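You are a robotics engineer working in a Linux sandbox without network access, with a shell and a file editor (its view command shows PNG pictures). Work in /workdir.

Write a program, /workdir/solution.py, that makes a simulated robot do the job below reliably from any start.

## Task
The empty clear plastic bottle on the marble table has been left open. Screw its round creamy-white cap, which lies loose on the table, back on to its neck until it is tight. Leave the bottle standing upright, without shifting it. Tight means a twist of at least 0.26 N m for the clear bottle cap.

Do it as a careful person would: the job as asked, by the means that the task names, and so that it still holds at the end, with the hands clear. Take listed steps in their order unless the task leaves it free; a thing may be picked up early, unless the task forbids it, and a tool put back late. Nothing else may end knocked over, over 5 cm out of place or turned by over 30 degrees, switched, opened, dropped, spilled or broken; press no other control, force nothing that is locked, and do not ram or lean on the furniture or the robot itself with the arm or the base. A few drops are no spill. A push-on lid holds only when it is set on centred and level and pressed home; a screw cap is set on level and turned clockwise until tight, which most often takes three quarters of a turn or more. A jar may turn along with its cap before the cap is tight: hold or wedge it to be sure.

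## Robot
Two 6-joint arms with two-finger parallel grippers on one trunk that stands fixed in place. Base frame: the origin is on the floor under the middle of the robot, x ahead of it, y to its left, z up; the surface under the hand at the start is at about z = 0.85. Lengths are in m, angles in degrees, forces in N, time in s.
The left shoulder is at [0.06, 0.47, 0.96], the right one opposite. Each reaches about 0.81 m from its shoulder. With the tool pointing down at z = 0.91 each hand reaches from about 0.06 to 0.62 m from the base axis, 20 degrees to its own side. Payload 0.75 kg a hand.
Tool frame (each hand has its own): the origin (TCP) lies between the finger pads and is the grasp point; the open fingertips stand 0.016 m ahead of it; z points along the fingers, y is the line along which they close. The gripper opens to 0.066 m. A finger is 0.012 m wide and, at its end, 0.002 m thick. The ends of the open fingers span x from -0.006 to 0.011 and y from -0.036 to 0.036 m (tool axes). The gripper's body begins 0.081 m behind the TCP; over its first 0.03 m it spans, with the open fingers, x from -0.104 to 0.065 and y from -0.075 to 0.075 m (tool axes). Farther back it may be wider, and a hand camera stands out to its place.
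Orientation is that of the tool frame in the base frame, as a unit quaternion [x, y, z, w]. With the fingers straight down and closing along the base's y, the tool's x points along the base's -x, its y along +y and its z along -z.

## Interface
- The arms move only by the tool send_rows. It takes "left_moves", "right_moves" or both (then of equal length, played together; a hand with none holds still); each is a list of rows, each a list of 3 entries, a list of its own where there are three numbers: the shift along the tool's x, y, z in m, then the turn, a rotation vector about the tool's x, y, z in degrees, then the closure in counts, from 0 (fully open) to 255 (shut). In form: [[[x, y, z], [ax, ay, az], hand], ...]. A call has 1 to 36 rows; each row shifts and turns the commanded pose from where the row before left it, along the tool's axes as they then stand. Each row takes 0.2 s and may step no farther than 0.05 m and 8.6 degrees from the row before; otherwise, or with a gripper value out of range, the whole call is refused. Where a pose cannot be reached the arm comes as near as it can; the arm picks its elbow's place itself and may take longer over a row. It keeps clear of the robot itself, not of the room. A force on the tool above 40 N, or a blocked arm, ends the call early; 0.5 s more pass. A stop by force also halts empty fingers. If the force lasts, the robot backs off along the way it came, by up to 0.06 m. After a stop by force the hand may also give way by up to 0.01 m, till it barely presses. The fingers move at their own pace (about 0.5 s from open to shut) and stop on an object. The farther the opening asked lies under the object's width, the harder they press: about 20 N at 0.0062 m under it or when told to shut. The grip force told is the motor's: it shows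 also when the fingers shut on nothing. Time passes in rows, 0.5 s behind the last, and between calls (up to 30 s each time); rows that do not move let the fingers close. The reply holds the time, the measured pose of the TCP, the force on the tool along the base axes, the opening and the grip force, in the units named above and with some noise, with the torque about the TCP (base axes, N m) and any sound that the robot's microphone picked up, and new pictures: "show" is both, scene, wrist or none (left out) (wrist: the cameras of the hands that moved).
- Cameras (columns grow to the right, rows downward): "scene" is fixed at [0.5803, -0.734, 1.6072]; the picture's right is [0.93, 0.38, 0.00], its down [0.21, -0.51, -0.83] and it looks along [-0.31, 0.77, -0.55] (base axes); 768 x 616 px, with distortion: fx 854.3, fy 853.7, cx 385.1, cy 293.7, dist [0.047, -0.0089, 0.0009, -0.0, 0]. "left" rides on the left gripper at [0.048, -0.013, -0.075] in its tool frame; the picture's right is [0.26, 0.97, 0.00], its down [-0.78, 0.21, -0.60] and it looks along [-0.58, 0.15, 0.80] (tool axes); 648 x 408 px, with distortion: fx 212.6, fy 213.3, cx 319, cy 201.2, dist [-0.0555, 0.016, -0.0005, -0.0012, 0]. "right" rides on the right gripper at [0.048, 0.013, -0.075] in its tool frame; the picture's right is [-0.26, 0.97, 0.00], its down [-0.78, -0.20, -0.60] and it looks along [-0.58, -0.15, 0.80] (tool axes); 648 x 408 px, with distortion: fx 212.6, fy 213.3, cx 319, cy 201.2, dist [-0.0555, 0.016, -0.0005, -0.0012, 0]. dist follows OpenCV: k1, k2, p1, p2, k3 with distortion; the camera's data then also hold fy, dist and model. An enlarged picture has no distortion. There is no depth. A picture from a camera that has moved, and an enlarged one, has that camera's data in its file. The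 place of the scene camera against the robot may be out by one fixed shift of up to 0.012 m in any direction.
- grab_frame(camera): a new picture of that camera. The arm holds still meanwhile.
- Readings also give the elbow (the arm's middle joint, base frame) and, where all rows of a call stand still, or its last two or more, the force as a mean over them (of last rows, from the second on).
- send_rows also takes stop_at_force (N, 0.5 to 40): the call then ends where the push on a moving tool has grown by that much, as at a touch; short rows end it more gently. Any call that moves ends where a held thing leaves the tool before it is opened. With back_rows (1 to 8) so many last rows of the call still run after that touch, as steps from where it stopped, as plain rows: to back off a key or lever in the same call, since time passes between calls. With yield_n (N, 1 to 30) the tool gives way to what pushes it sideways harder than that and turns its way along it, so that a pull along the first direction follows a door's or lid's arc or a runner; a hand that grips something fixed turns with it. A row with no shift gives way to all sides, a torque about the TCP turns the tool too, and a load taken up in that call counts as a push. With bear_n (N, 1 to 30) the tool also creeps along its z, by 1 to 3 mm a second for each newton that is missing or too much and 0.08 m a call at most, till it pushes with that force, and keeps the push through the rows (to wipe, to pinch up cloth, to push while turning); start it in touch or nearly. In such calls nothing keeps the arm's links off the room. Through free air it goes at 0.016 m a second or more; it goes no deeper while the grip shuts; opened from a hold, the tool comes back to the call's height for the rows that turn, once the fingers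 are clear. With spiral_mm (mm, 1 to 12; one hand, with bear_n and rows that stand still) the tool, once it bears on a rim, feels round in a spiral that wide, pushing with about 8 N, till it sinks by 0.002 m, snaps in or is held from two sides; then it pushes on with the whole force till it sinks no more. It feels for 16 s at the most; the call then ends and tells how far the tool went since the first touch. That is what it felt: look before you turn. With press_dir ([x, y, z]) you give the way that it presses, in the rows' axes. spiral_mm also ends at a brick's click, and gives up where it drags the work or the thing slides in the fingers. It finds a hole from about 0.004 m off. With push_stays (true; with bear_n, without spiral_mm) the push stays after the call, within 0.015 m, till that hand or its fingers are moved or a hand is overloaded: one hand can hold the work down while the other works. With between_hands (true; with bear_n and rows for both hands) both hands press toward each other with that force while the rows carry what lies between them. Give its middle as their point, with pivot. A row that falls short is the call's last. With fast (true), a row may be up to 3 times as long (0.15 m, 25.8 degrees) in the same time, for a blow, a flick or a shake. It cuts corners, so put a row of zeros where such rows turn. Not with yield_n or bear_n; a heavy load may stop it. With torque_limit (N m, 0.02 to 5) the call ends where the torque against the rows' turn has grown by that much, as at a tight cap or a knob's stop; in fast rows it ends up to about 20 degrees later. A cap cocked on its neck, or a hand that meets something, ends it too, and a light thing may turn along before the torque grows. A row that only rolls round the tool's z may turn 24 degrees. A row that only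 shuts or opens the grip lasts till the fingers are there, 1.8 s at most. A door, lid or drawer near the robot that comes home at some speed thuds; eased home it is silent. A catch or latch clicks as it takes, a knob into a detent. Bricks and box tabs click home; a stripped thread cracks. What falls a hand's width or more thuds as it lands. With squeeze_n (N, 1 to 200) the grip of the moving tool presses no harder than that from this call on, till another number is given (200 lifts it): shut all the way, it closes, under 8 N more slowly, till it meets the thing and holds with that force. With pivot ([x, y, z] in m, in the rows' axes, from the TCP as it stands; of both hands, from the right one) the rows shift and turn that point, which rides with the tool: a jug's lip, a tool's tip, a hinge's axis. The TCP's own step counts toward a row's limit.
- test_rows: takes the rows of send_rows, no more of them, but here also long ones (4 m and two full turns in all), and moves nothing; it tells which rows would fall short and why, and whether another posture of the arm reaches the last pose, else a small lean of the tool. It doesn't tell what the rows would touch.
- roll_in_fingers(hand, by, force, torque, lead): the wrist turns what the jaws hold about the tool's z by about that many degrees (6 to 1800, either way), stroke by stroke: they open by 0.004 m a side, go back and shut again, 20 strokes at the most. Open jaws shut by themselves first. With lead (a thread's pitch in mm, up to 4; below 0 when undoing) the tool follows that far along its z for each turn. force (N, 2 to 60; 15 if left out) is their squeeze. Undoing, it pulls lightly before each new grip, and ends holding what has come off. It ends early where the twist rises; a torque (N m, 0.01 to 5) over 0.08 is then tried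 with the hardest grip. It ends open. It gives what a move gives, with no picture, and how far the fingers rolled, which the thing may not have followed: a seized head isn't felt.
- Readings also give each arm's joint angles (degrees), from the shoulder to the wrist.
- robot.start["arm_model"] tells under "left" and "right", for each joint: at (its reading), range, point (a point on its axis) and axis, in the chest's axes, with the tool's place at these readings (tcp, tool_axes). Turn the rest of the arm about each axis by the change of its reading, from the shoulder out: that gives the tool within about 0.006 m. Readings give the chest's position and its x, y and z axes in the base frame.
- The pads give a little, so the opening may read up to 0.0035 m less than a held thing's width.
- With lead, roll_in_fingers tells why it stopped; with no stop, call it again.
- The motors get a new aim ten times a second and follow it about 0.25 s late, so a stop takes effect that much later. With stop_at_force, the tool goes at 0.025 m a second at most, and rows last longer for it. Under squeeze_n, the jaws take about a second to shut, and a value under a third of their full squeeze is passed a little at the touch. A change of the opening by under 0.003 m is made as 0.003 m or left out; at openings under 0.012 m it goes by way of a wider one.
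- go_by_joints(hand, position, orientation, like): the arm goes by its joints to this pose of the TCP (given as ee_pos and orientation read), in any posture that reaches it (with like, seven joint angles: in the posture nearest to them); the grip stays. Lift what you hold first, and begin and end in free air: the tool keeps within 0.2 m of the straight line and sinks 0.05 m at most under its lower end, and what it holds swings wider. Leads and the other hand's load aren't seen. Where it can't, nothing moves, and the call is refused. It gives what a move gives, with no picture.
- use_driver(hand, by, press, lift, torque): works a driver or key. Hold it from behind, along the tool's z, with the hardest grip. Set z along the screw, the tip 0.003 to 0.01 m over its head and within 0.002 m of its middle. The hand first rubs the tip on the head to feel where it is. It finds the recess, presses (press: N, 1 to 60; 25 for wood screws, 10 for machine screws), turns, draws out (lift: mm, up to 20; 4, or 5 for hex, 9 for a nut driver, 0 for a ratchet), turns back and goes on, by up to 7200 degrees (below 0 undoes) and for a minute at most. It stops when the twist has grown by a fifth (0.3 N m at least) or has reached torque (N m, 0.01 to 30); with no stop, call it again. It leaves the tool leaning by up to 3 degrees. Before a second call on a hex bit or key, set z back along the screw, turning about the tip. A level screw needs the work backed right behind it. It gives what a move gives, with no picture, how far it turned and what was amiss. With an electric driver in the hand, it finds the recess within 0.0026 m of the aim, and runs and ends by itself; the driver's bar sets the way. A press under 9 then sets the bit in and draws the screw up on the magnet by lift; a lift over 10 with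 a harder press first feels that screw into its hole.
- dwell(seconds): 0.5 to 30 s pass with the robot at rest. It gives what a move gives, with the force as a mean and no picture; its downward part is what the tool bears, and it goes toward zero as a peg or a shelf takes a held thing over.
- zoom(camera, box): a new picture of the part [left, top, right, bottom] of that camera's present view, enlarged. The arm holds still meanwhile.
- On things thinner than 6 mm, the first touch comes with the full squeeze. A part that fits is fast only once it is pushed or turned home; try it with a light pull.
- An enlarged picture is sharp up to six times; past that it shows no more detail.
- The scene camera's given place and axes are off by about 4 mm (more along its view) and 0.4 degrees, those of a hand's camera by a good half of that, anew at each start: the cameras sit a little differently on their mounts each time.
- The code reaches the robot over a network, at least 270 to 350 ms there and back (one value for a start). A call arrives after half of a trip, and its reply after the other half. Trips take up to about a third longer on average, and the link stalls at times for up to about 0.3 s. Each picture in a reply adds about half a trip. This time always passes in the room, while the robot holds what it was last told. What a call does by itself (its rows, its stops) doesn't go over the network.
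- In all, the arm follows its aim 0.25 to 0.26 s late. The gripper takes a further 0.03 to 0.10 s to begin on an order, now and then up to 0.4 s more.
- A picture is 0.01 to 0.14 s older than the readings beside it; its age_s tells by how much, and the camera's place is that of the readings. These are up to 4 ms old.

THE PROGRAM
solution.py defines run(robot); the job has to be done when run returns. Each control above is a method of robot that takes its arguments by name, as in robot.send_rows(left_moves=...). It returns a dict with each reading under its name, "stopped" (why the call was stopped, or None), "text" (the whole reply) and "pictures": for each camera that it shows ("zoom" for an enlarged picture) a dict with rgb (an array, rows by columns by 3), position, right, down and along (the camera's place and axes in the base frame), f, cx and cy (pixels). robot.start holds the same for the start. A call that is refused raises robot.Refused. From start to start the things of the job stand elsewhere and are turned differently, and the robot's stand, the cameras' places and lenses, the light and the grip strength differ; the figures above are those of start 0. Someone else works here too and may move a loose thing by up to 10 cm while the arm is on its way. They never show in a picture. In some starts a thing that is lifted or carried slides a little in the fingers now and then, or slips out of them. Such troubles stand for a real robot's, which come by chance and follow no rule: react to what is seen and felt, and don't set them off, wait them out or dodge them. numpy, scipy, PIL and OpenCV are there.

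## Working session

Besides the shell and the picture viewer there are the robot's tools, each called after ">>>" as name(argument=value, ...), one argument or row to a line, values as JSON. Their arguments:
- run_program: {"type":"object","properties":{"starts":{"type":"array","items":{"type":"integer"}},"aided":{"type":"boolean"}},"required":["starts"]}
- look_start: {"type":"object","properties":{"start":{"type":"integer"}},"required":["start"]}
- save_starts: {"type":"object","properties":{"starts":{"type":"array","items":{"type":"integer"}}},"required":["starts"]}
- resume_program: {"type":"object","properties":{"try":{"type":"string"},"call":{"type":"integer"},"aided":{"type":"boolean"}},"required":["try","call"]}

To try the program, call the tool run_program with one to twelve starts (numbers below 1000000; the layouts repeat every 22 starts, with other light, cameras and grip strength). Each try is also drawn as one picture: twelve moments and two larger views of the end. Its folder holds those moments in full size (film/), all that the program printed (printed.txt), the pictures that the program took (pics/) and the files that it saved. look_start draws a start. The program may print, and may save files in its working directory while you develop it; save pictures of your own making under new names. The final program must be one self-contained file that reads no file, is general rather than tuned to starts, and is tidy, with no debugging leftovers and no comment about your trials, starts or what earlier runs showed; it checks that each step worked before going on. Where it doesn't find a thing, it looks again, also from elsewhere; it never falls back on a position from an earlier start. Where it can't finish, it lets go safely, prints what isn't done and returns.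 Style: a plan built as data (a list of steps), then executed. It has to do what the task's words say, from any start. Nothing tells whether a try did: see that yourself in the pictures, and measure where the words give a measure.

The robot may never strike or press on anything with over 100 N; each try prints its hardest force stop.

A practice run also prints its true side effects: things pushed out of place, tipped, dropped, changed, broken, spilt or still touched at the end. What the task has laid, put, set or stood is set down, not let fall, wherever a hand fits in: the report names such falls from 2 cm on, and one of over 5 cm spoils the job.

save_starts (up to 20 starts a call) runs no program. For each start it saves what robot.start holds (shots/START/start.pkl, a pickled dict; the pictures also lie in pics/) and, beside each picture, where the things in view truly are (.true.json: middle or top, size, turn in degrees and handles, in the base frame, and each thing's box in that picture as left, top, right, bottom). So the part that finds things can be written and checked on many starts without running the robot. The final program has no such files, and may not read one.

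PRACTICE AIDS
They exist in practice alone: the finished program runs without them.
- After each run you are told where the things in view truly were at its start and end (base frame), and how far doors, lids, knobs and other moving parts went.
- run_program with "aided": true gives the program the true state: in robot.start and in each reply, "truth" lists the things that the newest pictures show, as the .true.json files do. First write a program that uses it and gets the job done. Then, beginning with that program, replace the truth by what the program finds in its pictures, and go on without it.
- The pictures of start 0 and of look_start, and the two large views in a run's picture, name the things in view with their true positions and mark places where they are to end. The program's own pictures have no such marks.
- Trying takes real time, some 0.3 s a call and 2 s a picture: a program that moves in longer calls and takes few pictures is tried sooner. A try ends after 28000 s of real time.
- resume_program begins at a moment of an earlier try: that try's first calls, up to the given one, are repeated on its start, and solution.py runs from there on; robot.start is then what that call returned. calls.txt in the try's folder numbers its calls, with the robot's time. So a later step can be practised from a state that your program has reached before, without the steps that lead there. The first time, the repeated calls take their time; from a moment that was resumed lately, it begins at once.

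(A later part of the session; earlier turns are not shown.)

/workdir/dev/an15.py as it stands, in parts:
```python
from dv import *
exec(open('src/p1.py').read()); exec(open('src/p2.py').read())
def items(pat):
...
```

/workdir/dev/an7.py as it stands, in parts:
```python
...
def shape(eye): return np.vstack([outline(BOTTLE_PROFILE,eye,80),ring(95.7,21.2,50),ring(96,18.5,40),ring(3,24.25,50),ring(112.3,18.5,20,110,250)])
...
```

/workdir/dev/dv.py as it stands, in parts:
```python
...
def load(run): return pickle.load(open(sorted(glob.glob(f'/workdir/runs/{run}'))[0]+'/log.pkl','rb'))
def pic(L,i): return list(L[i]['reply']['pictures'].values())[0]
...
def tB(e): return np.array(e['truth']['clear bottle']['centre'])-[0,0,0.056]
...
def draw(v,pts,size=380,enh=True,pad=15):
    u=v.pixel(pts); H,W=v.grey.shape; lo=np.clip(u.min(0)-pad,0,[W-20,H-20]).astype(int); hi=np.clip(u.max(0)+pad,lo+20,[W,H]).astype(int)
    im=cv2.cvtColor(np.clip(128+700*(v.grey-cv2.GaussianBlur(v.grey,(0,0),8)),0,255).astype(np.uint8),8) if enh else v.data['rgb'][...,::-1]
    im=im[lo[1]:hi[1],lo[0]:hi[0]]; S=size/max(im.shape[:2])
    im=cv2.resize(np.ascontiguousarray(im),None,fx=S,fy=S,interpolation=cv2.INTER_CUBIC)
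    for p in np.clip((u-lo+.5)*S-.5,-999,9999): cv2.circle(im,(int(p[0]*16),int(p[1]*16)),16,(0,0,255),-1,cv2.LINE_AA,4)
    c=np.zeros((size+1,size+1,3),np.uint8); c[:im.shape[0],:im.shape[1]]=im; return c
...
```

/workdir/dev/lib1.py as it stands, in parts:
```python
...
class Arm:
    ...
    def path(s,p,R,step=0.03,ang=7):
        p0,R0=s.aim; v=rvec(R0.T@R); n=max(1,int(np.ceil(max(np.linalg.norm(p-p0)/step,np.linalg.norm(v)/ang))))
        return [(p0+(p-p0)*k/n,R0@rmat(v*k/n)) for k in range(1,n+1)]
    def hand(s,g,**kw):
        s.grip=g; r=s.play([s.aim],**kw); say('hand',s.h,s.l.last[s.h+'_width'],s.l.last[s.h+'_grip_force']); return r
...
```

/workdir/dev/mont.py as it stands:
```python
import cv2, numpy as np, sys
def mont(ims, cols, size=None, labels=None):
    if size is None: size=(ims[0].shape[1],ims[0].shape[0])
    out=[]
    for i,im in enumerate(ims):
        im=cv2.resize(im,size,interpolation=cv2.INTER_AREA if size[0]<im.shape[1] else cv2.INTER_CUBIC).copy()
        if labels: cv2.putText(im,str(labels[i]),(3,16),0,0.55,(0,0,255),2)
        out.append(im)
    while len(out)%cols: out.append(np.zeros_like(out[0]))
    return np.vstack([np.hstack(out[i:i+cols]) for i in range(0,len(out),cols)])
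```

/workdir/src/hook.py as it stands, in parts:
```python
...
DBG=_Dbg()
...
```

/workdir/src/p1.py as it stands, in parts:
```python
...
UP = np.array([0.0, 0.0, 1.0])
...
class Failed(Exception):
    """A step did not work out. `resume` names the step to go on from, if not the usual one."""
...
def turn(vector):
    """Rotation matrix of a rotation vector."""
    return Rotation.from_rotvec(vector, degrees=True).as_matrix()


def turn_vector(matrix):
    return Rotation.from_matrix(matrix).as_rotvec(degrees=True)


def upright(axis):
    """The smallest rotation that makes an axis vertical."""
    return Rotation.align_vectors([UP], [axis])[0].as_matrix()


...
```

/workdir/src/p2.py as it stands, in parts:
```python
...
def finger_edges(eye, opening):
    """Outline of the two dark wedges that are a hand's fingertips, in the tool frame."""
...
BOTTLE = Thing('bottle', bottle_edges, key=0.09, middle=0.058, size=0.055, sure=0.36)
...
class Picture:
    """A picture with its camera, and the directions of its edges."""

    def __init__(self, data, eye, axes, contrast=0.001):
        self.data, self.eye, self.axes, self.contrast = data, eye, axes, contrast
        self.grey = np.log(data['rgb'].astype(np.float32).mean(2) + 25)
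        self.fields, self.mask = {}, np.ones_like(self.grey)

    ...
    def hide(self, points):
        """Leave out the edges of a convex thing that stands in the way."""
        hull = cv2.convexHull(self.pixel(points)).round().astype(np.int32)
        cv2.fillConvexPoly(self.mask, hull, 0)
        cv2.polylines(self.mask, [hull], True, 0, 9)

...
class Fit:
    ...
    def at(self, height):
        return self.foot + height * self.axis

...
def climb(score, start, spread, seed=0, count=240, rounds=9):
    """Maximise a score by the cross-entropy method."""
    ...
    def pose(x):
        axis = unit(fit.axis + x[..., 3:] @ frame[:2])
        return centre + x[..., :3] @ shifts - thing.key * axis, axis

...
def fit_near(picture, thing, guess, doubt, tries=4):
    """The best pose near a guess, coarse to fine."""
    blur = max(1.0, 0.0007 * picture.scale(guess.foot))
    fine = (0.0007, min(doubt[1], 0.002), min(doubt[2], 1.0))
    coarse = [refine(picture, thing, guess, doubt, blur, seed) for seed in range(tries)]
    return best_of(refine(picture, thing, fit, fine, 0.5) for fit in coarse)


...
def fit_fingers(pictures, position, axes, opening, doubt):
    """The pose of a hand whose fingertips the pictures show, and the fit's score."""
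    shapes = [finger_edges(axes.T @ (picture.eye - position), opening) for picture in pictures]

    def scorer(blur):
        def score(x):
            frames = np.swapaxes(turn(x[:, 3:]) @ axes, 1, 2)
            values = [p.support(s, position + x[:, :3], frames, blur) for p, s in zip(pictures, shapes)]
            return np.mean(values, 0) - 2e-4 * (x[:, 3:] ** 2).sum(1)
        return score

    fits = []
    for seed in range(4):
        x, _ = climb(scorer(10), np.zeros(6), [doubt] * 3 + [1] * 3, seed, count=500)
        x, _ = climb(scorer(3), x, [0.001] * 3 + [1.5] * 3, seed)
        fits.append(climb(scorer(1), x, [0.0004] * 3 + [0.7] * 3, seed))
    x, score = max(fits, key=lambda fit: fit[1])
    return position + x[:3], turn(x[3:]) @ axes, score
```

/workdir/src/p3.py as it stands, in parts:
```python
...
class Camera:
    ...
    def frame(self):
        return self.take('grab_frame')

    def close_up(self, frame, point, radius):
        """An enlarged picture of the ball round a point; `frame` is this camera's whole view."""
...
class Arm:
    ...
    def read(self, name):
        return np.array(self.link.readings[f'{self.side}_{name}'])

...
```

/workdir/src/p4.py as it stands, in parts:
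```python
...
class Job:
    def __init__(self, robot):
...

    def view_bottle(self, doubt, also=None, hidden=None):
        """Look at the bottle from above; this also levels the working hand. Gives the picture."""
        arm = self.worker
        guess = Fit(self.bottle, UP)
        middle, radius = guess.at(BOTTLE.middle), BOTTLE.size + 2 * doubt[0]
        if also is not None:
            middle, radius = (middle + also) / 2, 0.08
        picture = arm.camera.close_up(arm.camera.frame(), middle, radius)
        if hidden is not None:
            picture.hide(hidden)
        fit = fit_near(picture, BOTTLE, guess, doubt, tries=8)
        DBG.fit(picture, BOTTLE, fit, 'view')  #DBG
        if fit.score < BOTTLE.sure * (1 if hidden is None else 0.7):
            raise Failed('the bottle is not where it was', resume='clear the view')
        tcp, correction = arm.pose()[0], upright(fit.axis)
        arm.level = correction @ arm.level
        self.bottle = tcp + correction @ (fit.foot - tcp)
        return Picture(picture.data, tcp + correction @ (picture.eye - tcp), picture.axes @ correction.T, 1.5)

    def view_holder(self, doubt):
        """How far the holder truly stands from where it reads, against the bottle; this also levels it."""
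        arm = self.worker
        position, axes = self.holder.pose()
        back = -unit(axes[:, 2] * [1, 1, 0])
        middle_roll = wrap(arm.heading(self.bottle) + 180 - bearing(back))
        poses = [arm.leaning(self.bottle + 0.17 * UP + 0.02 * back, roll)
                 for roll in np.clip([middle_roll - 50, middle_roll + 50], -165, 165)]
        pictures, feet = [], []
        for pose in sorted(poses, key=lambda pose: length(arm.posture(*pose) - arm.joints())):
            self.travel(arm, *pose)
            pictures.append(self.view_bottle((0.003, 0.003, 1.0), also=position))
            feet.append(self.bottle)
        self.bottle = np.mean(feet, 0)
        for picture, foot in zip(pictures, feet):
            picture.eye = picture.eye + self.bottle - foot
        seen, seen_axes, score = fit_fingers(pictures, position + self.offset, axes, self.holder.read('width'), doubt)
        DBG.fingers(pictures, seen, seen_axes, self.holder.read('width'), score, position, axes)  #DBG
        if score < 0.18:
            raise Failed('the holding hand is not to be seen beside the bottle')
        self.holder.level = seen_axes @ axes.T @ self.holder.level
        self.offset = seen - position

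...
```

```bash
cd /workdir; cat dev/fits.py; cat dev/sights.py
```

```text
from dv import *
d=sorted(glob.glob(f'runs/{sys.argv[1]}'))[-1]; L=pickle.load(open(d+'/log.pkl','rb')); F=pickle.load(open(d+'/fits.pkl','rb'))
sel=F[slice(*[int(a) if a else None for a in sys.argv[2].split(':')])] if len(sys.argv)>2 else F
S=int(sys.argv[3]) if len(sys.argv)>3 else 300; ims=[];lab=[]
for i,name,u,_ in sel:
    im=cv2.imdecode(pic(L,i)['jpg'],1)[...,::-1]; H,W=im.shape[:2]
    lo=np.clip(u.min(0)-25,0,[W-20,H-20]).astype(int); hi=np.clip(u.max(0)+25,lo+20,[W,H]).astype(int); im=im[lo[1]:hi[1],lo[0]:hi[0]]; k=S/max(im.shape[:2])
    im=cv2.resize(np.ascontiguousarray(im),None,fx=k,fy=k,interpolation=cv2.INTER_CUBIC)
    for p in np.clip((u-lo+.5)*k-.5,-999,9999): cv2.circle(im,(int(p[0]*16),int(p[1]*16)),12,(0,0,255),-1,cv2.LINE_AA,4)
    c=np.zeros((S+1,S+1,3),np.uint8); c[:im.shape[0],:im.shape[1]]=im; ims.append(c); lab.append(f'{i} {name}')
cv2.imwrite('view/a.png',mont(ims,min(len(ims),1800//S),None,lab))
from dv import *
d=sorted(glob.glob(f'runs/{sys.argv[1]}'))[-1]; L=pickle.load(open(d+'/log.pkl','rb')); F=pickle.load(open(d+'/fits.pkl','rb'))
F=[f for f in F if f[1].startswith('bottle')]
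sel=F[slice(*[int(a) if a else None for a in sys.argv[2].split(':')])]
S=int(sys.argv[3]); ims=[];lab=[]
for i,name,u,_ in sel:
    im=cv2.imdecode(pic(L,i)['jpg'],1)[...,::-1]; H,W=im.shape[:2]
    c=u[64:104]; m=c.mean(0); r=np.ptp(c[:,0])*0.75
    lo=np.clip(m-[r,1.3*r],0,[W-20,H-20]).astype(int); hi=np.clip(m+[r,0.7*r],lo+20,[W,H]).astype(int); im=im[lo[1]:hi[1],lo[0]:hi[0]]; k=S/max(im.shape[:2])
    im=cv2.resize(np.ascontiguousarray(im),None,fx=k,fy=k,interpolation=cv2.INTER_CUBIC)
    im=np.clip((im-im.mean())*2+128,0,255).astype(np.uint8)
    for p in np.clip((u-lo+.5)*k-.5,-999,9999): cv2.circle(im,(int(p[0]*16),int(p[1]*16)),14,(0,0,255),-1,cv2.LINE_AA,4)
    c=np.zeros((S+1,S+1,3),np.uint8); c[:im.shape[0],:im.shape[1]]=im; ims.append(c); lab.append(f'{i} {name}')
cv2.imwrite('view/a.png',mont(ims,min(len(ims),1800//S),None,lab))
```

```bash
cd /workdir; python - <<'E'
import pickle
F=pickle.load(open('runs/028_start8/fits.pkl','rb'))
print([(k,f[0],f[1]) for k,f in enumerate(F)][:24])
E
cd /workdir; PYTHONPATH=dev python dev/fits.py 028_start8 6:10 800; cat dev/dv.py
```

```text
[(0, 5, 'bottle 0.70'), (1, 9, 'cap 0.82'), (2, 13, 'bottle 0.66'), (3, 16, 'bottle 0.64'), (4, 19, 'bottle 0.64'), (5, 22, 'bottle 0.64'), (6, 27, 'bottle 0.58'), (7, 30, 'bottle 0.63'), (8, 27, 'fingers 0.17'), (9, 30, 'fingers 0.17'), (10, 41, 'bottle 0.69'), (11, 45, 'cap 0.81'), (12, 49, 'bottle 0.69'), (13, 52, 'bottle 0.68'), (14, 55, 'bottle 0.64'), (15, 58, 'bottle 0.63'), (16, 63, 'bottle 0.57'), (17, 66, 'bottle 0.61'), (18, 63, 'fingers 0.17'), (19, 66, 'fingers 0.17'), (20, 78, 'bottle 0.70'), (21, 82, 'cap 0.81'), (22, 86, 'bottle 0.68'), (23, 89, 'bottle 0.68')]
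import pickle,glob,sys,time
sys.path.insert(0,'/workdir/dev')
import numpy as np, cv2
from mont import mont
np.set_printoptions(precision=4,suppress=True,linewidth=200)
def load(run): return pickle.load(open(sorted(glob.glob(f'/workdir/runs/{run}'))[0]+'/log.pkl','rb'))
def pic(L,i): return list(L[i]['reply']['pictures'].values())[0]
def zooms(L): return [i for i,e in enumerate(L) if e['name']=='zoom']
def tB(e): return np.array(e['truth']['clear bottle']['centre'])-[0,0,0.056]
def tC(e): return np.array(e['truth']['clear bottle cap']['centre'])-[0,0,0.008]
def draw(v,pts,size=380,enh=True,pad=15):
    u=v.pixel(pts); H,W=v.grey.shape; lo=np.clip(u.min(0)-pad,0,[W-20,H-20]).astype(int); hi=np.clip(u.max(0)+pad,lo+20,[W,H]).astype(int)
    im=cv2.cvtColor(np.clip(128+700*(v.grey-cv2.GaussianBlur(v.grey,(0,0),8)),0,255).astype(np.uint8),8) if enh else v.data['rgb'][...,::-1]
    im=im[lo[1]:hi[1],lo[0]:hi[0]]; S=size/max(im.shape[:2])
    im=cv2.resize(np.ascontiguousarray(im),None,fx=S,fy=S,interpolation=cv2.INTER_CUBIC)
    for p in np.clip((u-lo+.5)*S-.5,-999,9999): cv2.circle(im,(int(p[0]*16),int(p[1]*16)),16,(0,0,255),-1,cv2.LINE_AA,4)
    c=np.zeros((size+1,size+1,3),np.uint8); c[:im.shape[0],:im.shape[1]]=im; return c
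SS=(1,2,3,4,5,7,10,14,15,20)Traceback (most recent call last):
  File "/workdir/dev/fits.py", line 1, in <module>
    from dv import *
  File "/workdir/dev/dv.py", line 3, in <module>
    import numpy as np, cv2
ModuleNotFoundError: No module named 'cv2'
```

View /workdir/view/a.png

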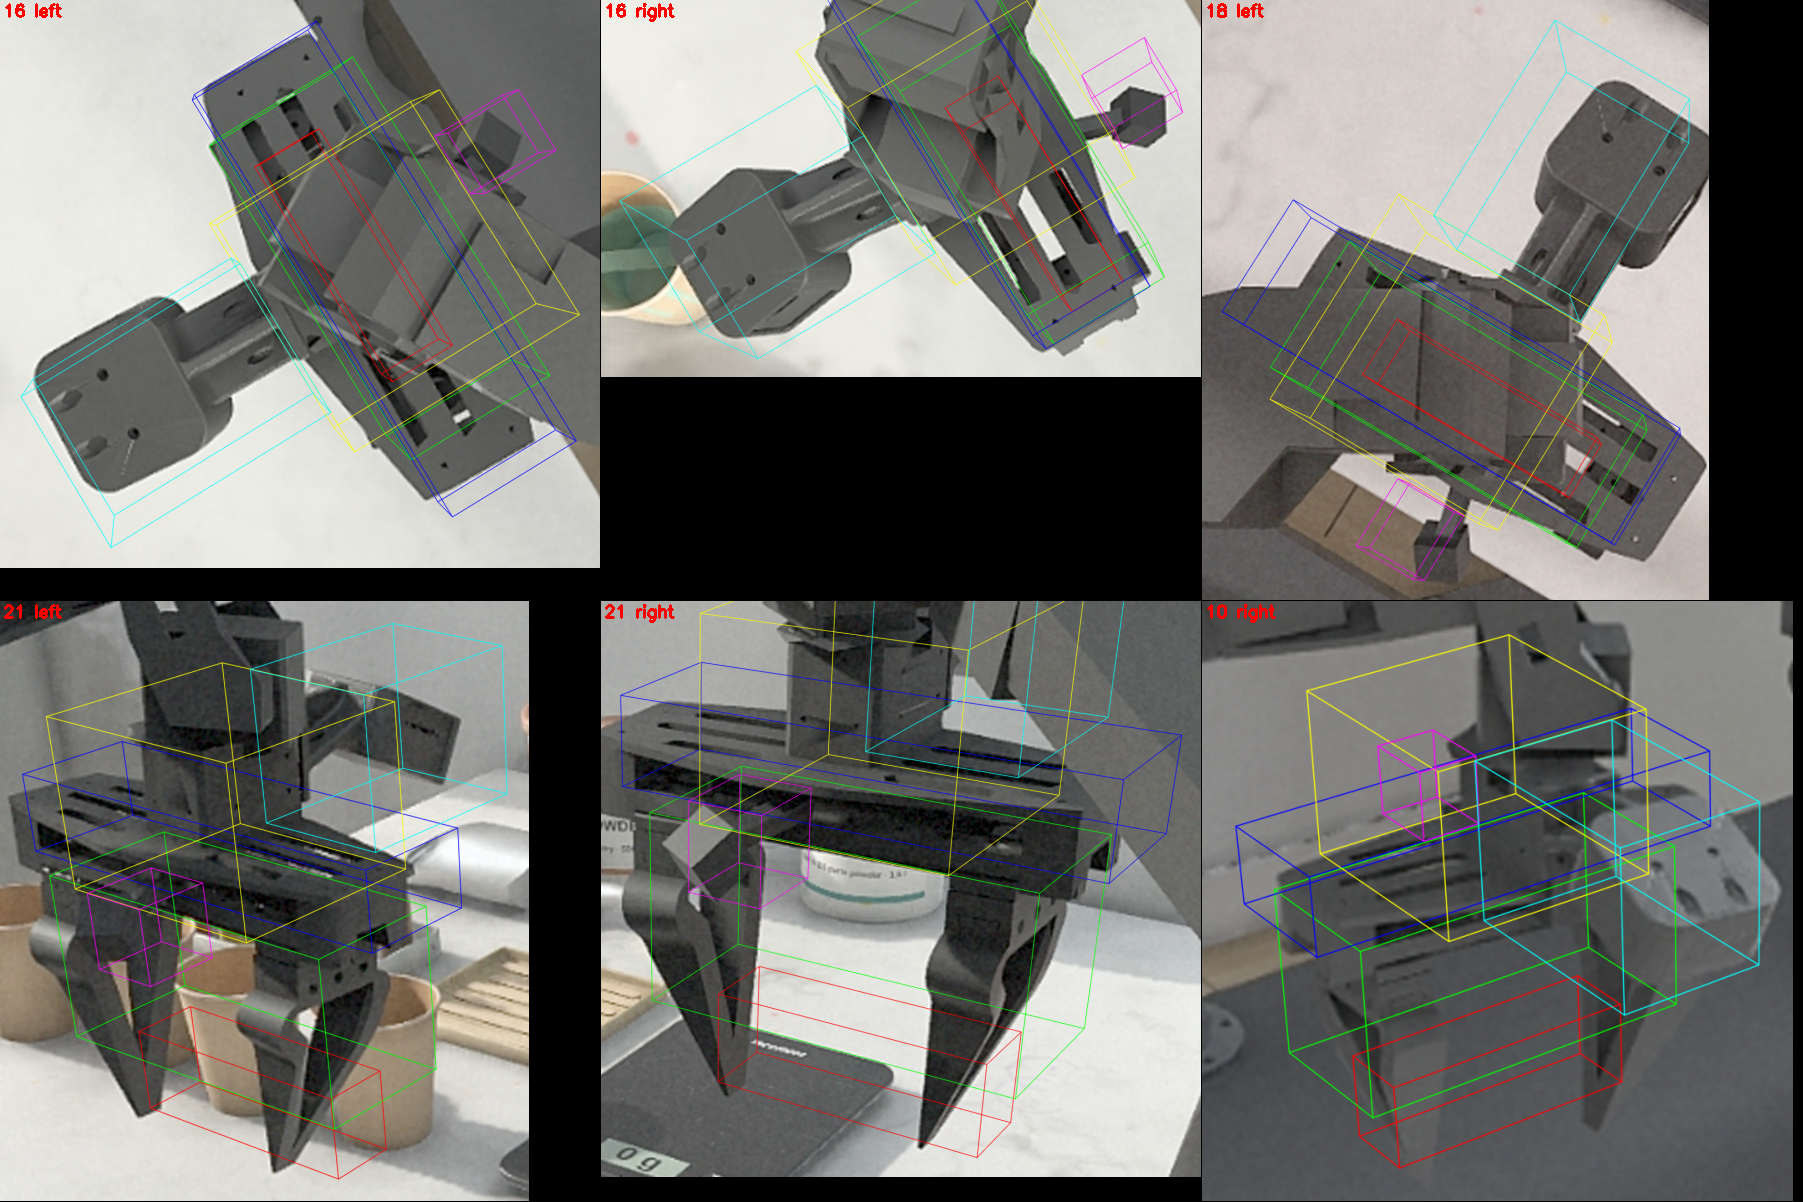

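```bash
cd /workdir; python dev/fits.py 028_start8 8:10 700; python - <<'E'
import sys; sys.path.insert(0,'dev')
from dv import *
L=load('028_start8'); a=cv2.imread('view/a.png')
ims=[cv2.resize(cv2.imdecode(pic(L,i)['jpg'],1)[...,::-1],(700,440)) for i in (27,30)]
b=np.hstack(ims); c=np.zeros((a.shape[0]+440,max(a.shape[1],1400),3),np.uint8); c[:a.shape[0],:a.shape[1]]=a; c[a.shape[0]:,:1400]=b; cv2.imwrite('view/a.png',c)
E
```

```text
(no output)
```

View /workdir/view/a.png

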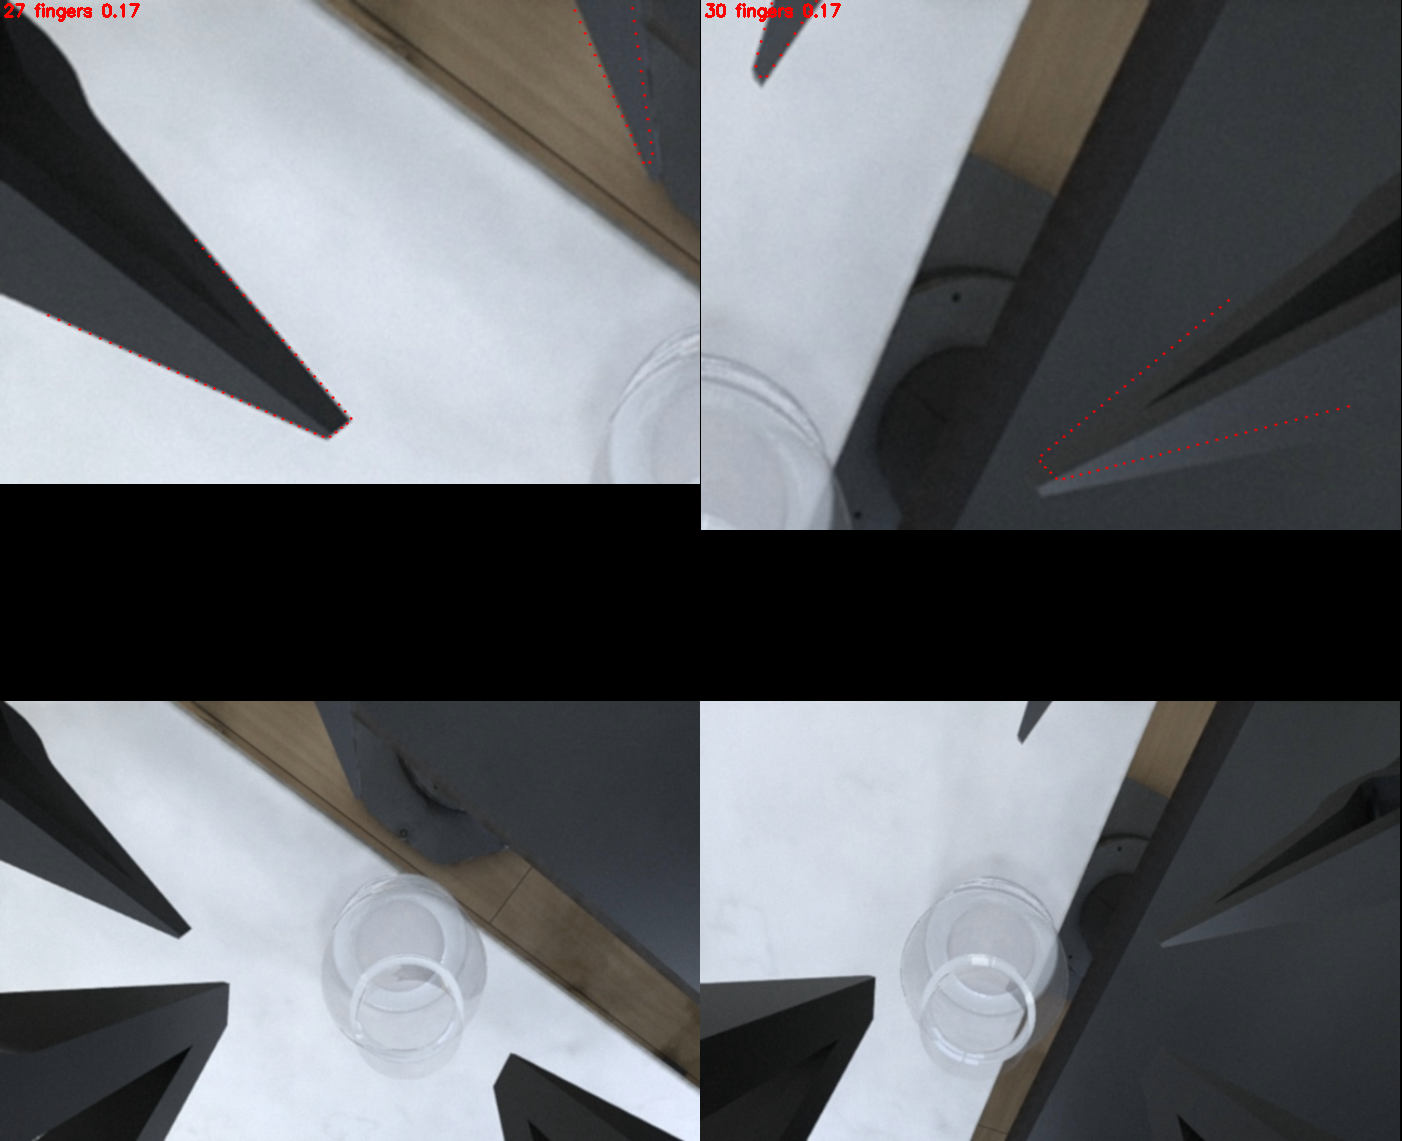

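```bash
cd /workdir; python - <<'E'
import sys; sys.path.insert(0,'dev')
from dv import *
for run in ('028_start9','028_start18','028_start6','028_start7','028_start4'):
    L=load(run); print(run)
    i0=[i for i,e in enumerate(L) if e['kw'].get('push_stays')][0]
    side='left' if 'left_moves' in L[i0]['kw'] else 'right'
    for i in range(i0-4,min(i0+(34 if run=='028_start9' else 2),len(L))):
        e=L[i]
        if e['name']!='send_rows': continue
        s=e['state']; o='right' if side=='left' else 'left'
        print(i,{k:v for k,v in e['kw'].items() if 'moves' not in k and k!='press_dir' and k!='pivot'},[k[0] for k in e['kw'] if 'moves' in k],s[side+'_ee_pos'],s[side+'_contact_force'],s[side+'_width'],'|',s[o+'_contact_force'],tB(e))
    print([L[i]['state'][side+'_contact_force'][2] for i in range(i0,len(L),4)])
E
```

```text
028_start9
73 {} ['l'] [0.283, -0.0514, 0.9343] [-4.7, 12.2, 5.9] 0.0661 | [5.8, 8.2, -0.1] [ 0.281 -0.053  0.85 ]
74 {} ['l'] [0.2811, -0.0524, 0.9337] [0.1, -1.0, -0.4] 0.0661 | [5.3, 6.8, -0.9] [ 0.281 -0.053  0.85 ]
75 {'squeeze_n': 5} ['l'] [0.2802, -0.0524, 0.9326] [-1.0, -0.1, 0.1] 0.0529 | [4.0, 7.5, -0.9] [ 0.281 -0.053  0.85 ]
76 {'squeeze_n': 20} ['l'] [0.2809, -0.0522, 0.9336] [-1.6, 0.7, 0.5] 0.051 | [3.4, 6.2, -0.7] [ 0.282 -0.053  0.85 ]
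77 {'bear_n': 4, 'push_stays': True} ['l'] [0.2811, -0.053, 0.9353] [-3.8, 10.2, 11.6] 0.0482 | [4.2, 7.1, -0.1] [ 0.282 -0.054  0.85 ]
82 {} ['r'] [0.2813, -0.0533, 0.9353] [-3.4, 5.5, 11.1] 0.0482 | [8.8, 14.6, 0.5] [ 0.282 -0.054  0.85 ]
83 {} ['r'] [0.2813, -0.0534, 0.9353] [-3.6, 7.2, 9.4] 0.0482 | [3.9, 5.8, -0.6] [ 0.282 -0.054  0.85 ]
88 {} ['r'] [0.2816, -0.0537, 0.9355] [-3.2, 5.2, 9.7] 0.0482 | [0.2, -0.1, 6.5] [ 0.282 -0.055  0.85 ]
93 {'bear_n': 4, 'spiral_mm': 3} ['r'] [0.2814, -0.054, 0.9356] [0.1, 0.6, -1.0] 0.0479 | [0.6, -0.7, -0.9] [ 0.282 -0.055  0.85 ]
98 {'squeeze_n': 40} ['r'] [0.2815, -0.0541, 0.9359] [0.5, 0.1, -1.5] 0.0479 | [1.1, -0.5, -5.3] [ 0.282 -0.055  0.85 ]
99 {} ['r'] [0.2815, -0.0541, 0.9359] [1.0, 1.1, -0.9] 0.0479 | [3.2, 3.8, -8.3] [ 0.282 -0.055  0.85 ]
100 {} ['r'] [0.2815, -0.0541, 0.936] [0.5, 0.9, 1.4] 0.0476 | [-8.7, -16.7, -5.7] [ 0.282 -0.055  0.85 ]
103 {} ['r'] [0.2814, -0.0543, 0.9361] [0.2, 1.2, -1.3] 0.0476 | [-0.1, -0.7, 5.5] [ 0.282 -0.055  0.85 ]
104 {'squeeze_n': 40} ['r'] [0.2817, -0.0543, 0.9363] [0.3, 0.0, -1.7] 0.0473 | [-0.8, 0.3, 0.9] [ 0.283 -0.055  0.85 ]
105 {'bear_n': 4, 'torque_limit': 0.25} ['r'] [0.2822, -0.0542, 0.9362] [0.7, 0.9, -1.7] 0.047 | [6.3, 10.5, 9.9] [ 0.283 -0.055  0.85 ]
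106 {'bear_n': 4, 'torque_limit': 0.25} ['r'] [0.2824, -0.0542, 0.9364] [2.0, 0.7, -0.6] 0.0468 | [-2.5, -1.1, 5.8] [ 0.283 -0.055  0.85 ]
107 {'bear_n': 4, 'torque_limit': 0.25} ['r'] [0.2826, -0.0541, 0.9365] [1.8, -2.7, -2.2] 0.0465 | [3.6, 6.6, 11.6] [ 0.283 -0.055  0.85 ]
108 {'bear_n': 4, 'torque_limit': 0.25} ['r'] [0.2827, -0.054, 0.9367] [1.5, -2.3, -2.1] 0.0465 | [1.0, 3.1, 12.6] [ 0.284 -0.055  0.85 ]
109 {'bear_n': 4, 'torque_limit': 0.25} ['r'] [0.2828, -0.0538, 0.937] [1.6, -1.9, -3.0] 0.0462 | [-5.4, -10.2, 3.2] [ 0.284 -0.055  0.85 ]
110 {'bear_n': 4, 'torque_limit': 0.25} ['r'] [0.2831, -0.0536, 0.9371] [-0.9, 0.6, 1.1] 0.0459 | [-7.3, -13.9, 1.4] [ 0.284 -0.055  0.85 ]
[11.6, 11.6, 9.4, 9.7, -1.0, -1.0, 1.4, -1.7, -3.0, -0.4, 0.1, -0.1, 1.3, 0.8, 0.5, 1.1, -9.1, -10.4, -7.9]
028_start18
94 {} ['r'] [0.3358, 0.0361, 0.9323] [-3.4, -5.3, 1.6] 0.0659 | [6.7, -10.7, 0.7] [0.374 0.007 0.85 ]
95 {} ['r'] [0.3368, 0.0356, 0.9297] [-2.4, -1.5, -0.7] 0.0659 | [7.1, -9.8, -0.5] [0.374 0.007 0.85 ]
96 {'squeeze_n': 5} ['r'] [0.3371, 0.0357, 0.9278] [-0.7, -0.5, 0.6] 0.0572 | [6.6, -8.8, 0.5] [0.374 0.007 0.85 ]
97 {'squeeze_n': 20} ['r'] [0.3386, 0.0349, 0.9282] [-1.1, -4.0, 0.3] 0.0562 | [6.5, -8.5, 0.0] [0.375 0.006 0.85 ]
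98 {'bear_n': 4, 'push_stays': True} ['r'] [0.3386, 0.036, 0.928] [-6.2, -9.5, 10.1] 0.0558 | [5.2, -7.2, 0.1] [0.376 0.007 0.85 ]
[10.1, 10.1, 8.9, 9.1, 9.8, 11.6, 10.6, 10.6, 11.3, 10.5, 10.1, 9.7, 8.9, 9.8, 10.1, 8.6, 9.7, 9.7, 9.2, 10.1, 10.0, 9.2, 9.6, 10.2, 9.4, 9.2, 3.8, -10.9, -9.7, -8.7]
028_start6
74 {} ['r'] [0.3732, 0.0582, 0.9348] [-7.2, -11.8, 4.6] 0.066 | [6.8, -7.6, 0.1] [0.372 0.06  0.85 ]
75 {'squeeze_n': 5} ['r'] [0.3747, 0.0575, 0.9346] [-0.5, -0.3, -1.1] 0.0573 | [5.4, -7.6, 0.1] [0.373 0.059 0.85 ]
76 {'squeeze_n': 20} ['r'] [0.3747, 0.0576, 0.9348] [0.4, -1.0, -0.5] 0.0536 | [6.2, -7.7, 0.4] [0.374 0.059 0.85 ]
77 {'bear_n': 4, 'push_stays': True} ['r'] [0.3746, 0.0582, 0.9372] [-6.2, -9.1, 9.1] 0.0504 | [7.2, -6.4, 0.2] [0.374 0.059 0.85 ]
[9.1, 9.1, 8.6, 8.6, 10.8, 10.3, 10.3, 10.9, 9.4, 8.8, 10.4, 11.6, 8.9, 10.4, 10.2, 9.5, 10.3, 8.9, 9.6, 9.1, 4.5, -9.3, -8.7]
028_start7
76 {} ['l'] [0.329, -0.1294, 0.9351] [-6.3, 15.2, 5.5] 0.066 | [4.6, 5.9, 0.5] [ 0.313 -0.14   0.85 ]
77 {'squeeze_n': 5} ['l'] [0.3296, -0.1294, 0.9356] [-0.9, -0.1, 1.5] 0.0555 | [5.4, 7.0, 0.1] [ 0.312 -0.14   0.85 ]
78 {'squeeze_n': 20} ['l'] [0.3296, -0.1294, 0.936] [-0.4, 0.9, 0.9] 0.0541 | [4.4, 5.4, 0.6] [ 0.312 -0.14   0.85 ]
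79 {'bear_n': 4, 'push_stays': True} ['l'] [0.3303, -0.1302, 0.9392] [-4.8, 10.2, 9.1] 0.0497 | [4.0, 4.7, 0.0] [ 0.313 -0.141  0.85 ]
[9.1, 9.1, 9.3, 9.2, 10.7, 10.0, 10.2, 9.8, 9.9, 9.7, 9.1, 9.9, 9.4, 11.1, 10.1, 11.7, 11.0, 1.9, -10.1, -7.9]
028_start4
74 {} ['r'] [0.3632, 0.072, 0.9313] [-8.2, -15.6, 4.5] 0.0659 | [9.4, -11.1, 0.8] [0.365 0.073 0.85 ]
75 {'squeeze_n': 5} ['r'] [0.3629, 0.0728, 0.9317] [-0.5, -4.2, 0.3] 0.0529 | [8.5, -10.1, 1.4] [0.365 0.073 0.85 ]
76 {'squeeze_n': 20} ['r'] [0.3628, 0.0733, 0.9326] [-3.0, -6.9, 3.7] 0.0522 | [7.8, -10.2, 0.8] [0.365 0.074 0.851]
77 {'bear_n': 4, 'push_stays': True} ['r'] [0.3629, 0.0739, 0.9319] [-6.9, -11.1, 10.5] 0.0522 | [7.3, -9.3, 0.6] [0.365 0.074 0.85 ]
[10.5, 10.5, 10.1, 10.1, 9.9, 9.3, 9.3, 10.6, 9.1, 8.9, 9.4, 10.2, 9.7, 10.2, 9.3, 5.3, -3.5, -9.3, -11.6]
```

```bash
cd /workdir; cat > dev/an19.py <<'E'
from dv import *
src=''.join(open(f'/workdir/src/{p}.py').read() for p in('p1','p2')); exec(src)
def cases(run):
    d=sorted(glob.glob(f'/workdir/runs/{run}'))[-1]; L=pickle.load(open(d+'/log.pkl','rb')); F=[f for f in pickle.load(open(d+'/fits.pkl','rb')) if f[1].startswith('fingers')]
    for a,b in zip(F[::2],F[1::2]):
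        out=[]
        for i,_,_,x in (a,b):
            data=dict(pic(L,i)); data['rgb']=cv2.imdecode(data['jpg'],1); out.append((data,x))
        yield out
ims=[];lab=[]
rng=np.random.default_rng(0)
for run in sys.argv[1:]:
    for n,c in enumerate(cases(run)):
        if n>1: break
        x=c[0][1]; row=[]
        for con in (1.5,0.5,0.15,0.05):
            ps=[Picture(d,y['eye'],y['axes'],con) for d,y in c]
            r=[]
            for k in range(2):
                p,R,s=fit_fingers(ps,x['p']+rng.normal(0,0.006,3),turn(rng.normal(0,1.5,3))@x['R'],x['w'],0.01)
                r.append(f"{s:.2f}{(x['R'].T@(p-x['p'])*1000).round().astype(int).tolist()}{turn_vector(x['R'].T@R).round().astype(int).tolist()}".replace(' ',''))
            row.append(' '.join(r))
            if n==0 and run==sys.argv[1]:
                for q in ps: ims.append(draw(q,p+finger_edges(R.T@(q.eye-p),x['w'])[:,:3]@R.T,440,False)); lab.append(str(con))
        print(run,n,' | '.join(row),flush=True)
cv2.imwrite('view/a.png',mont(ims,4,None,lab))
E
python dev/an19.py 028_start8 028_start7 028_start9 028_start4 028_start18
```

```text
028_start8 0 0.18[-1,0,0][1,0,1] 0.18[-1,0,1][2,2,1] | 0.25[2,1,2][1,3,-4] 0.27[-2,0,1][2,1,1] | 0.34[-1,0,2][3,3,1] 0.34[-1,0,2][2,2,1] | 0.36[2,-1,-4][-7,-13,0] 0.37[-1,0,2][2,2,1]
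028_start8 1 0.18[-2,1,1][2,2,1] 0.18[0,0,-1][-1,-3,0] | 0.28[-2,1,2][2,2,1] 0.27[-2,1,2][3,4,1] | 0.33[1,0,1][0,2,-2] 0.32[1,0,1][1,1,-2] | 0.37[0,-1,-4][-6,-14,2] 0.38[-2,1,2][2,2,1]
028_start7 0 0.23[-1,0,0][0,-1,-1] 0.23[0,0,0][0,-1,0] | 0.31[-2,0,0][0,-2,-3] 0.32[-2,0,0][0,-2,-3] | 0.39[-3,0,0][0,-2,-3] 0.39[-2,0,0][0,-2,-3] | 0.42[-2,0,0][0,-1,-3] 0.42[-2,0,0][0,-1,-3]
028_start7 1 0.37[0,0,0][0,0,0] 0.36[0,0,0][0,0,0] | 0.53[0,0,0][0,0,0] 0.53[0,0,0][0,0,0] | 0.61[-4,1,-2][-1,4,-4] 0.66[0,0,0][0,0,0] | 0.71[0,0,0][0,0,0] 0.71[0,0,0][0,0,0]
028_start9 0 0.27[0,0,0][0,1,0] 0.27[0,0,0][0,0,0] | 0.40[0,0,0][0,0,0] 0.40[0,0,0][0,0,0] | 0.50[0,0,0][0,0,0] 0.51[0,0,0][0,0,0] | 0.56[0,0,0][0,0,0] 0.56[0,0,0][0,0,0]
028_start9 1 0.39[0,0,0][0,0,0] 0.39[0,0,0][0,0,0] | 0.56[0,0,0][0,1,0] 0.54[0,0,0][0,0,1] | 0.66[0,0,0][0,0,0] 0.63[0,0,1][0,-1,0] | 0.73[0,0,0][0,1,-1] 0.71[0,0,0][0,0,0]
028_start4 0 0.35[0,0,0][0,0,0] 0.35[0,0,0][0,0,0] | 0.50[0,0,0][0,1,0] 0.51[0,0,0][0,0,0] | 0.59[0,0,0][0,0,0] 0.61[0,0,0][0,0,0] | 0.66[0,0,0][0,0,0] 0.63[0,0,0][0,0,0]
028_start4 1 0.39[0,0,0][0,1,0] 0.39[0,0,0][0,0,0] | 0.49[0,0,0][0,-1,1] 0.49[0,0,0][0,0,1] | 0.71[0,0,0][0,0,0] 0.71[0,0,0][0,0,0] | 0.77[0,0,0][0,0,0] 0.78[0,0,0][0,0,0]
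028_start18 0 0.32[0,0,0][1,2,0] 0.35[-1,1,0][1,1,0] | 0.50[-1,1,0][1,1,1] 0.45[0,0,0][0,1,0] | 0.60[-1,1,-1][1,1,1] 0.60[-1,1,-1][1,1,1] | 0.59[0,0,0][0,2,0] 0.64[-1,1,-1][1,1,1]
028_start18 1 0.41[0,0,0][0,0,0] 0.41[0,0,0][0,0,0] | 0.60[0,0,0][0,0,0] 0.59[0,0,0][0,0,0] | 0.68[0,0,0][0,0,-2] 0.68[0,0,0][0,0,-2] | 0.78[0,0,0][0,0,0] 0.73[0,0,0][0,-1,-2]
```

View /workdir/view/a.png

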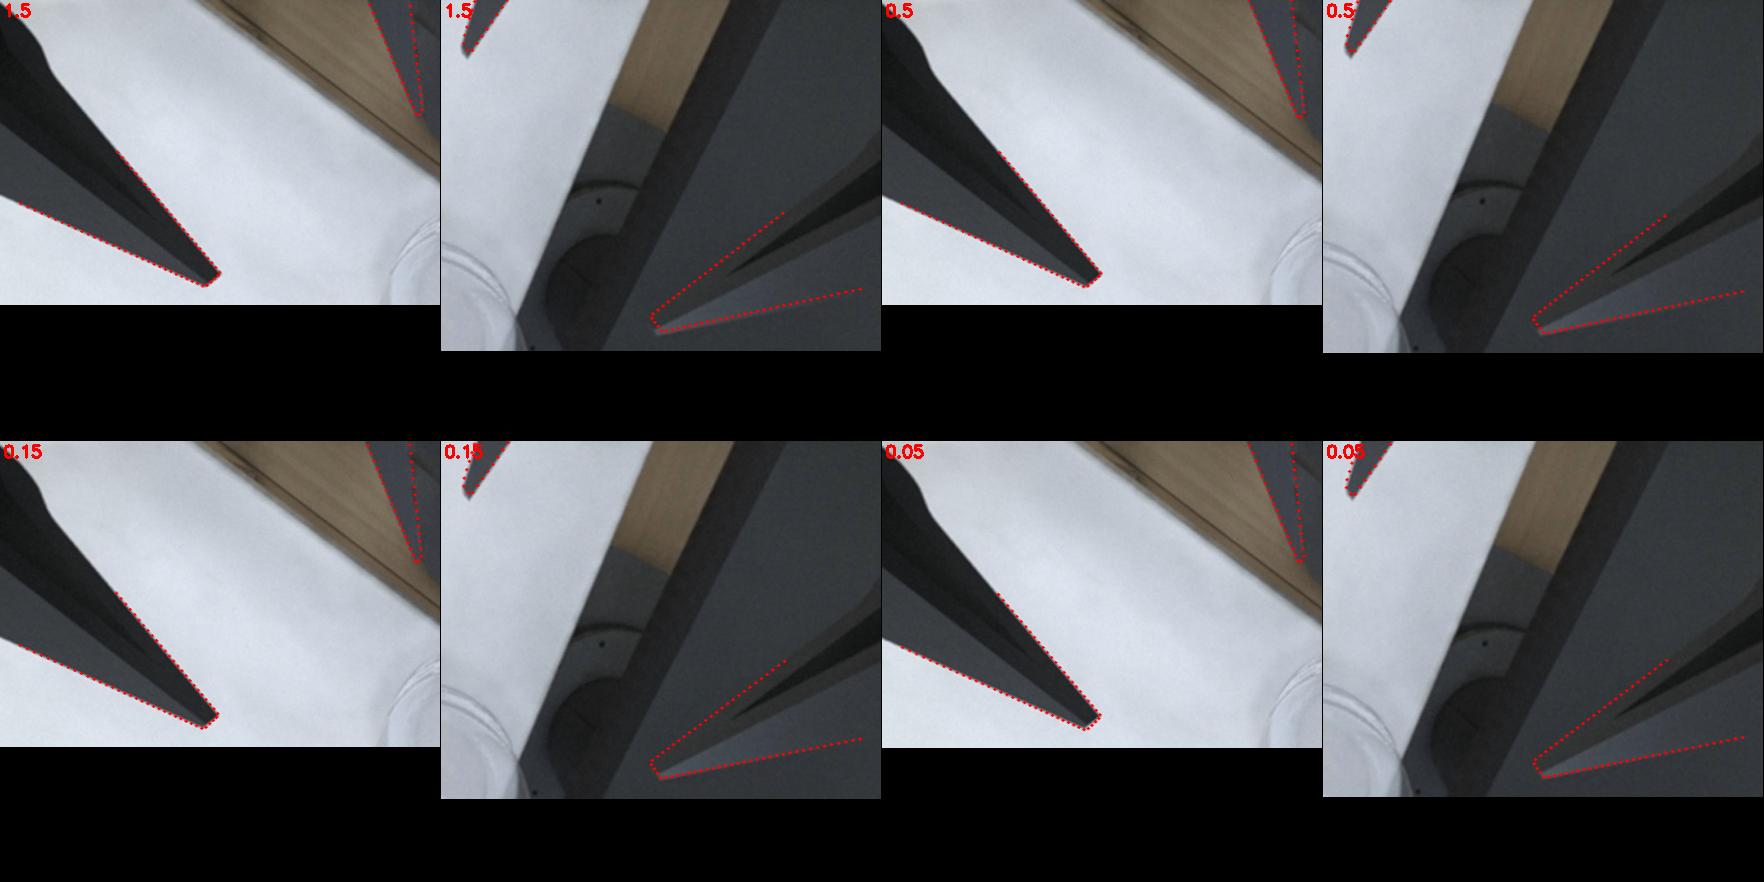

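```bash
cd /workdir; python - <<'E'
import re
p=open('src/p4.py').read()
old=p[p.index("    def view_bottle(self"):p.index("    def view_holder(self")]
new='''    def view_bottle(self, doubt, hidden=None):
        """Look at the bottle from above, and note where it is; this also levels the working hand."""
        arm, guess = self.worker, Fit(self.bottle, UP)
        picture = arm.camera.close_up(arm.camera.frame(), guess.at(BOTTLE.middle), BOTTLE.size + 2 * doubt[0])
        if hidden is not None:
            picture.hide(hidden)
        fit = fit_near(picture, BOTTLE, guess, doubt, tries=8)
        DBG.fit(picture, BOTTLE, fit, 'view')  #DBG
        if fit.score < BOTTLE.sure * (1 if hidden is None else 0.7):
            raise Failed('the bottle is not where it was', resume='clear the view')
        tcp, correction = arm.pose()[0], upright(fit.axis)
        arm.level = correction @ arm.level
        self.bottle = tcp + correction @ (fit.foot - tcp)

'''
p=p.replace(old,new)
p=p.replace("""            pictures.append(self.view_bottle((0.003, 0.003, 1.0), also=position))
            feet.append(self.bottle)
""","""            self.view_bottle((0.003, 0.003, 1.0))
            pictures.append(arm.camera.close_up(arm.camera.frame(), position + self.offset, 0.055))
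            feet.append(self.bottle)
""")
p=p.replace("            picture.eye = picture.eye + self.bottle - foot\n","            picture.eye, picture.contrast = picture.eye + self.bottle - foot, 0.4\n")
p=p.replace("if score < 0.18:","if score < 0.2:")
open('src/p4.py','w').write(p)
p=open('src/p2.py').read()
p=p.replace("""    def __init__(self, data, eye, axes, contrast=0.001):
        self.data, self.eye, self.axes, self.contrast = data, eye, axes, contrast
""","""    def __init__(self, data, eye, axes, contrast=0.001):
        self.data, self.eye, self.axes, self.contrast = data, eye, axes, contrast
""")
p=p.replace("""    for seed in range(4):
        x, _ = climb(scorer(10)""","""    for seed in range(8):
        x, _ = climb(scorer(10)""")
open('src/p2.py','w').write(p)
E
dev/mk x1
```

```text
1226 solution.py
```

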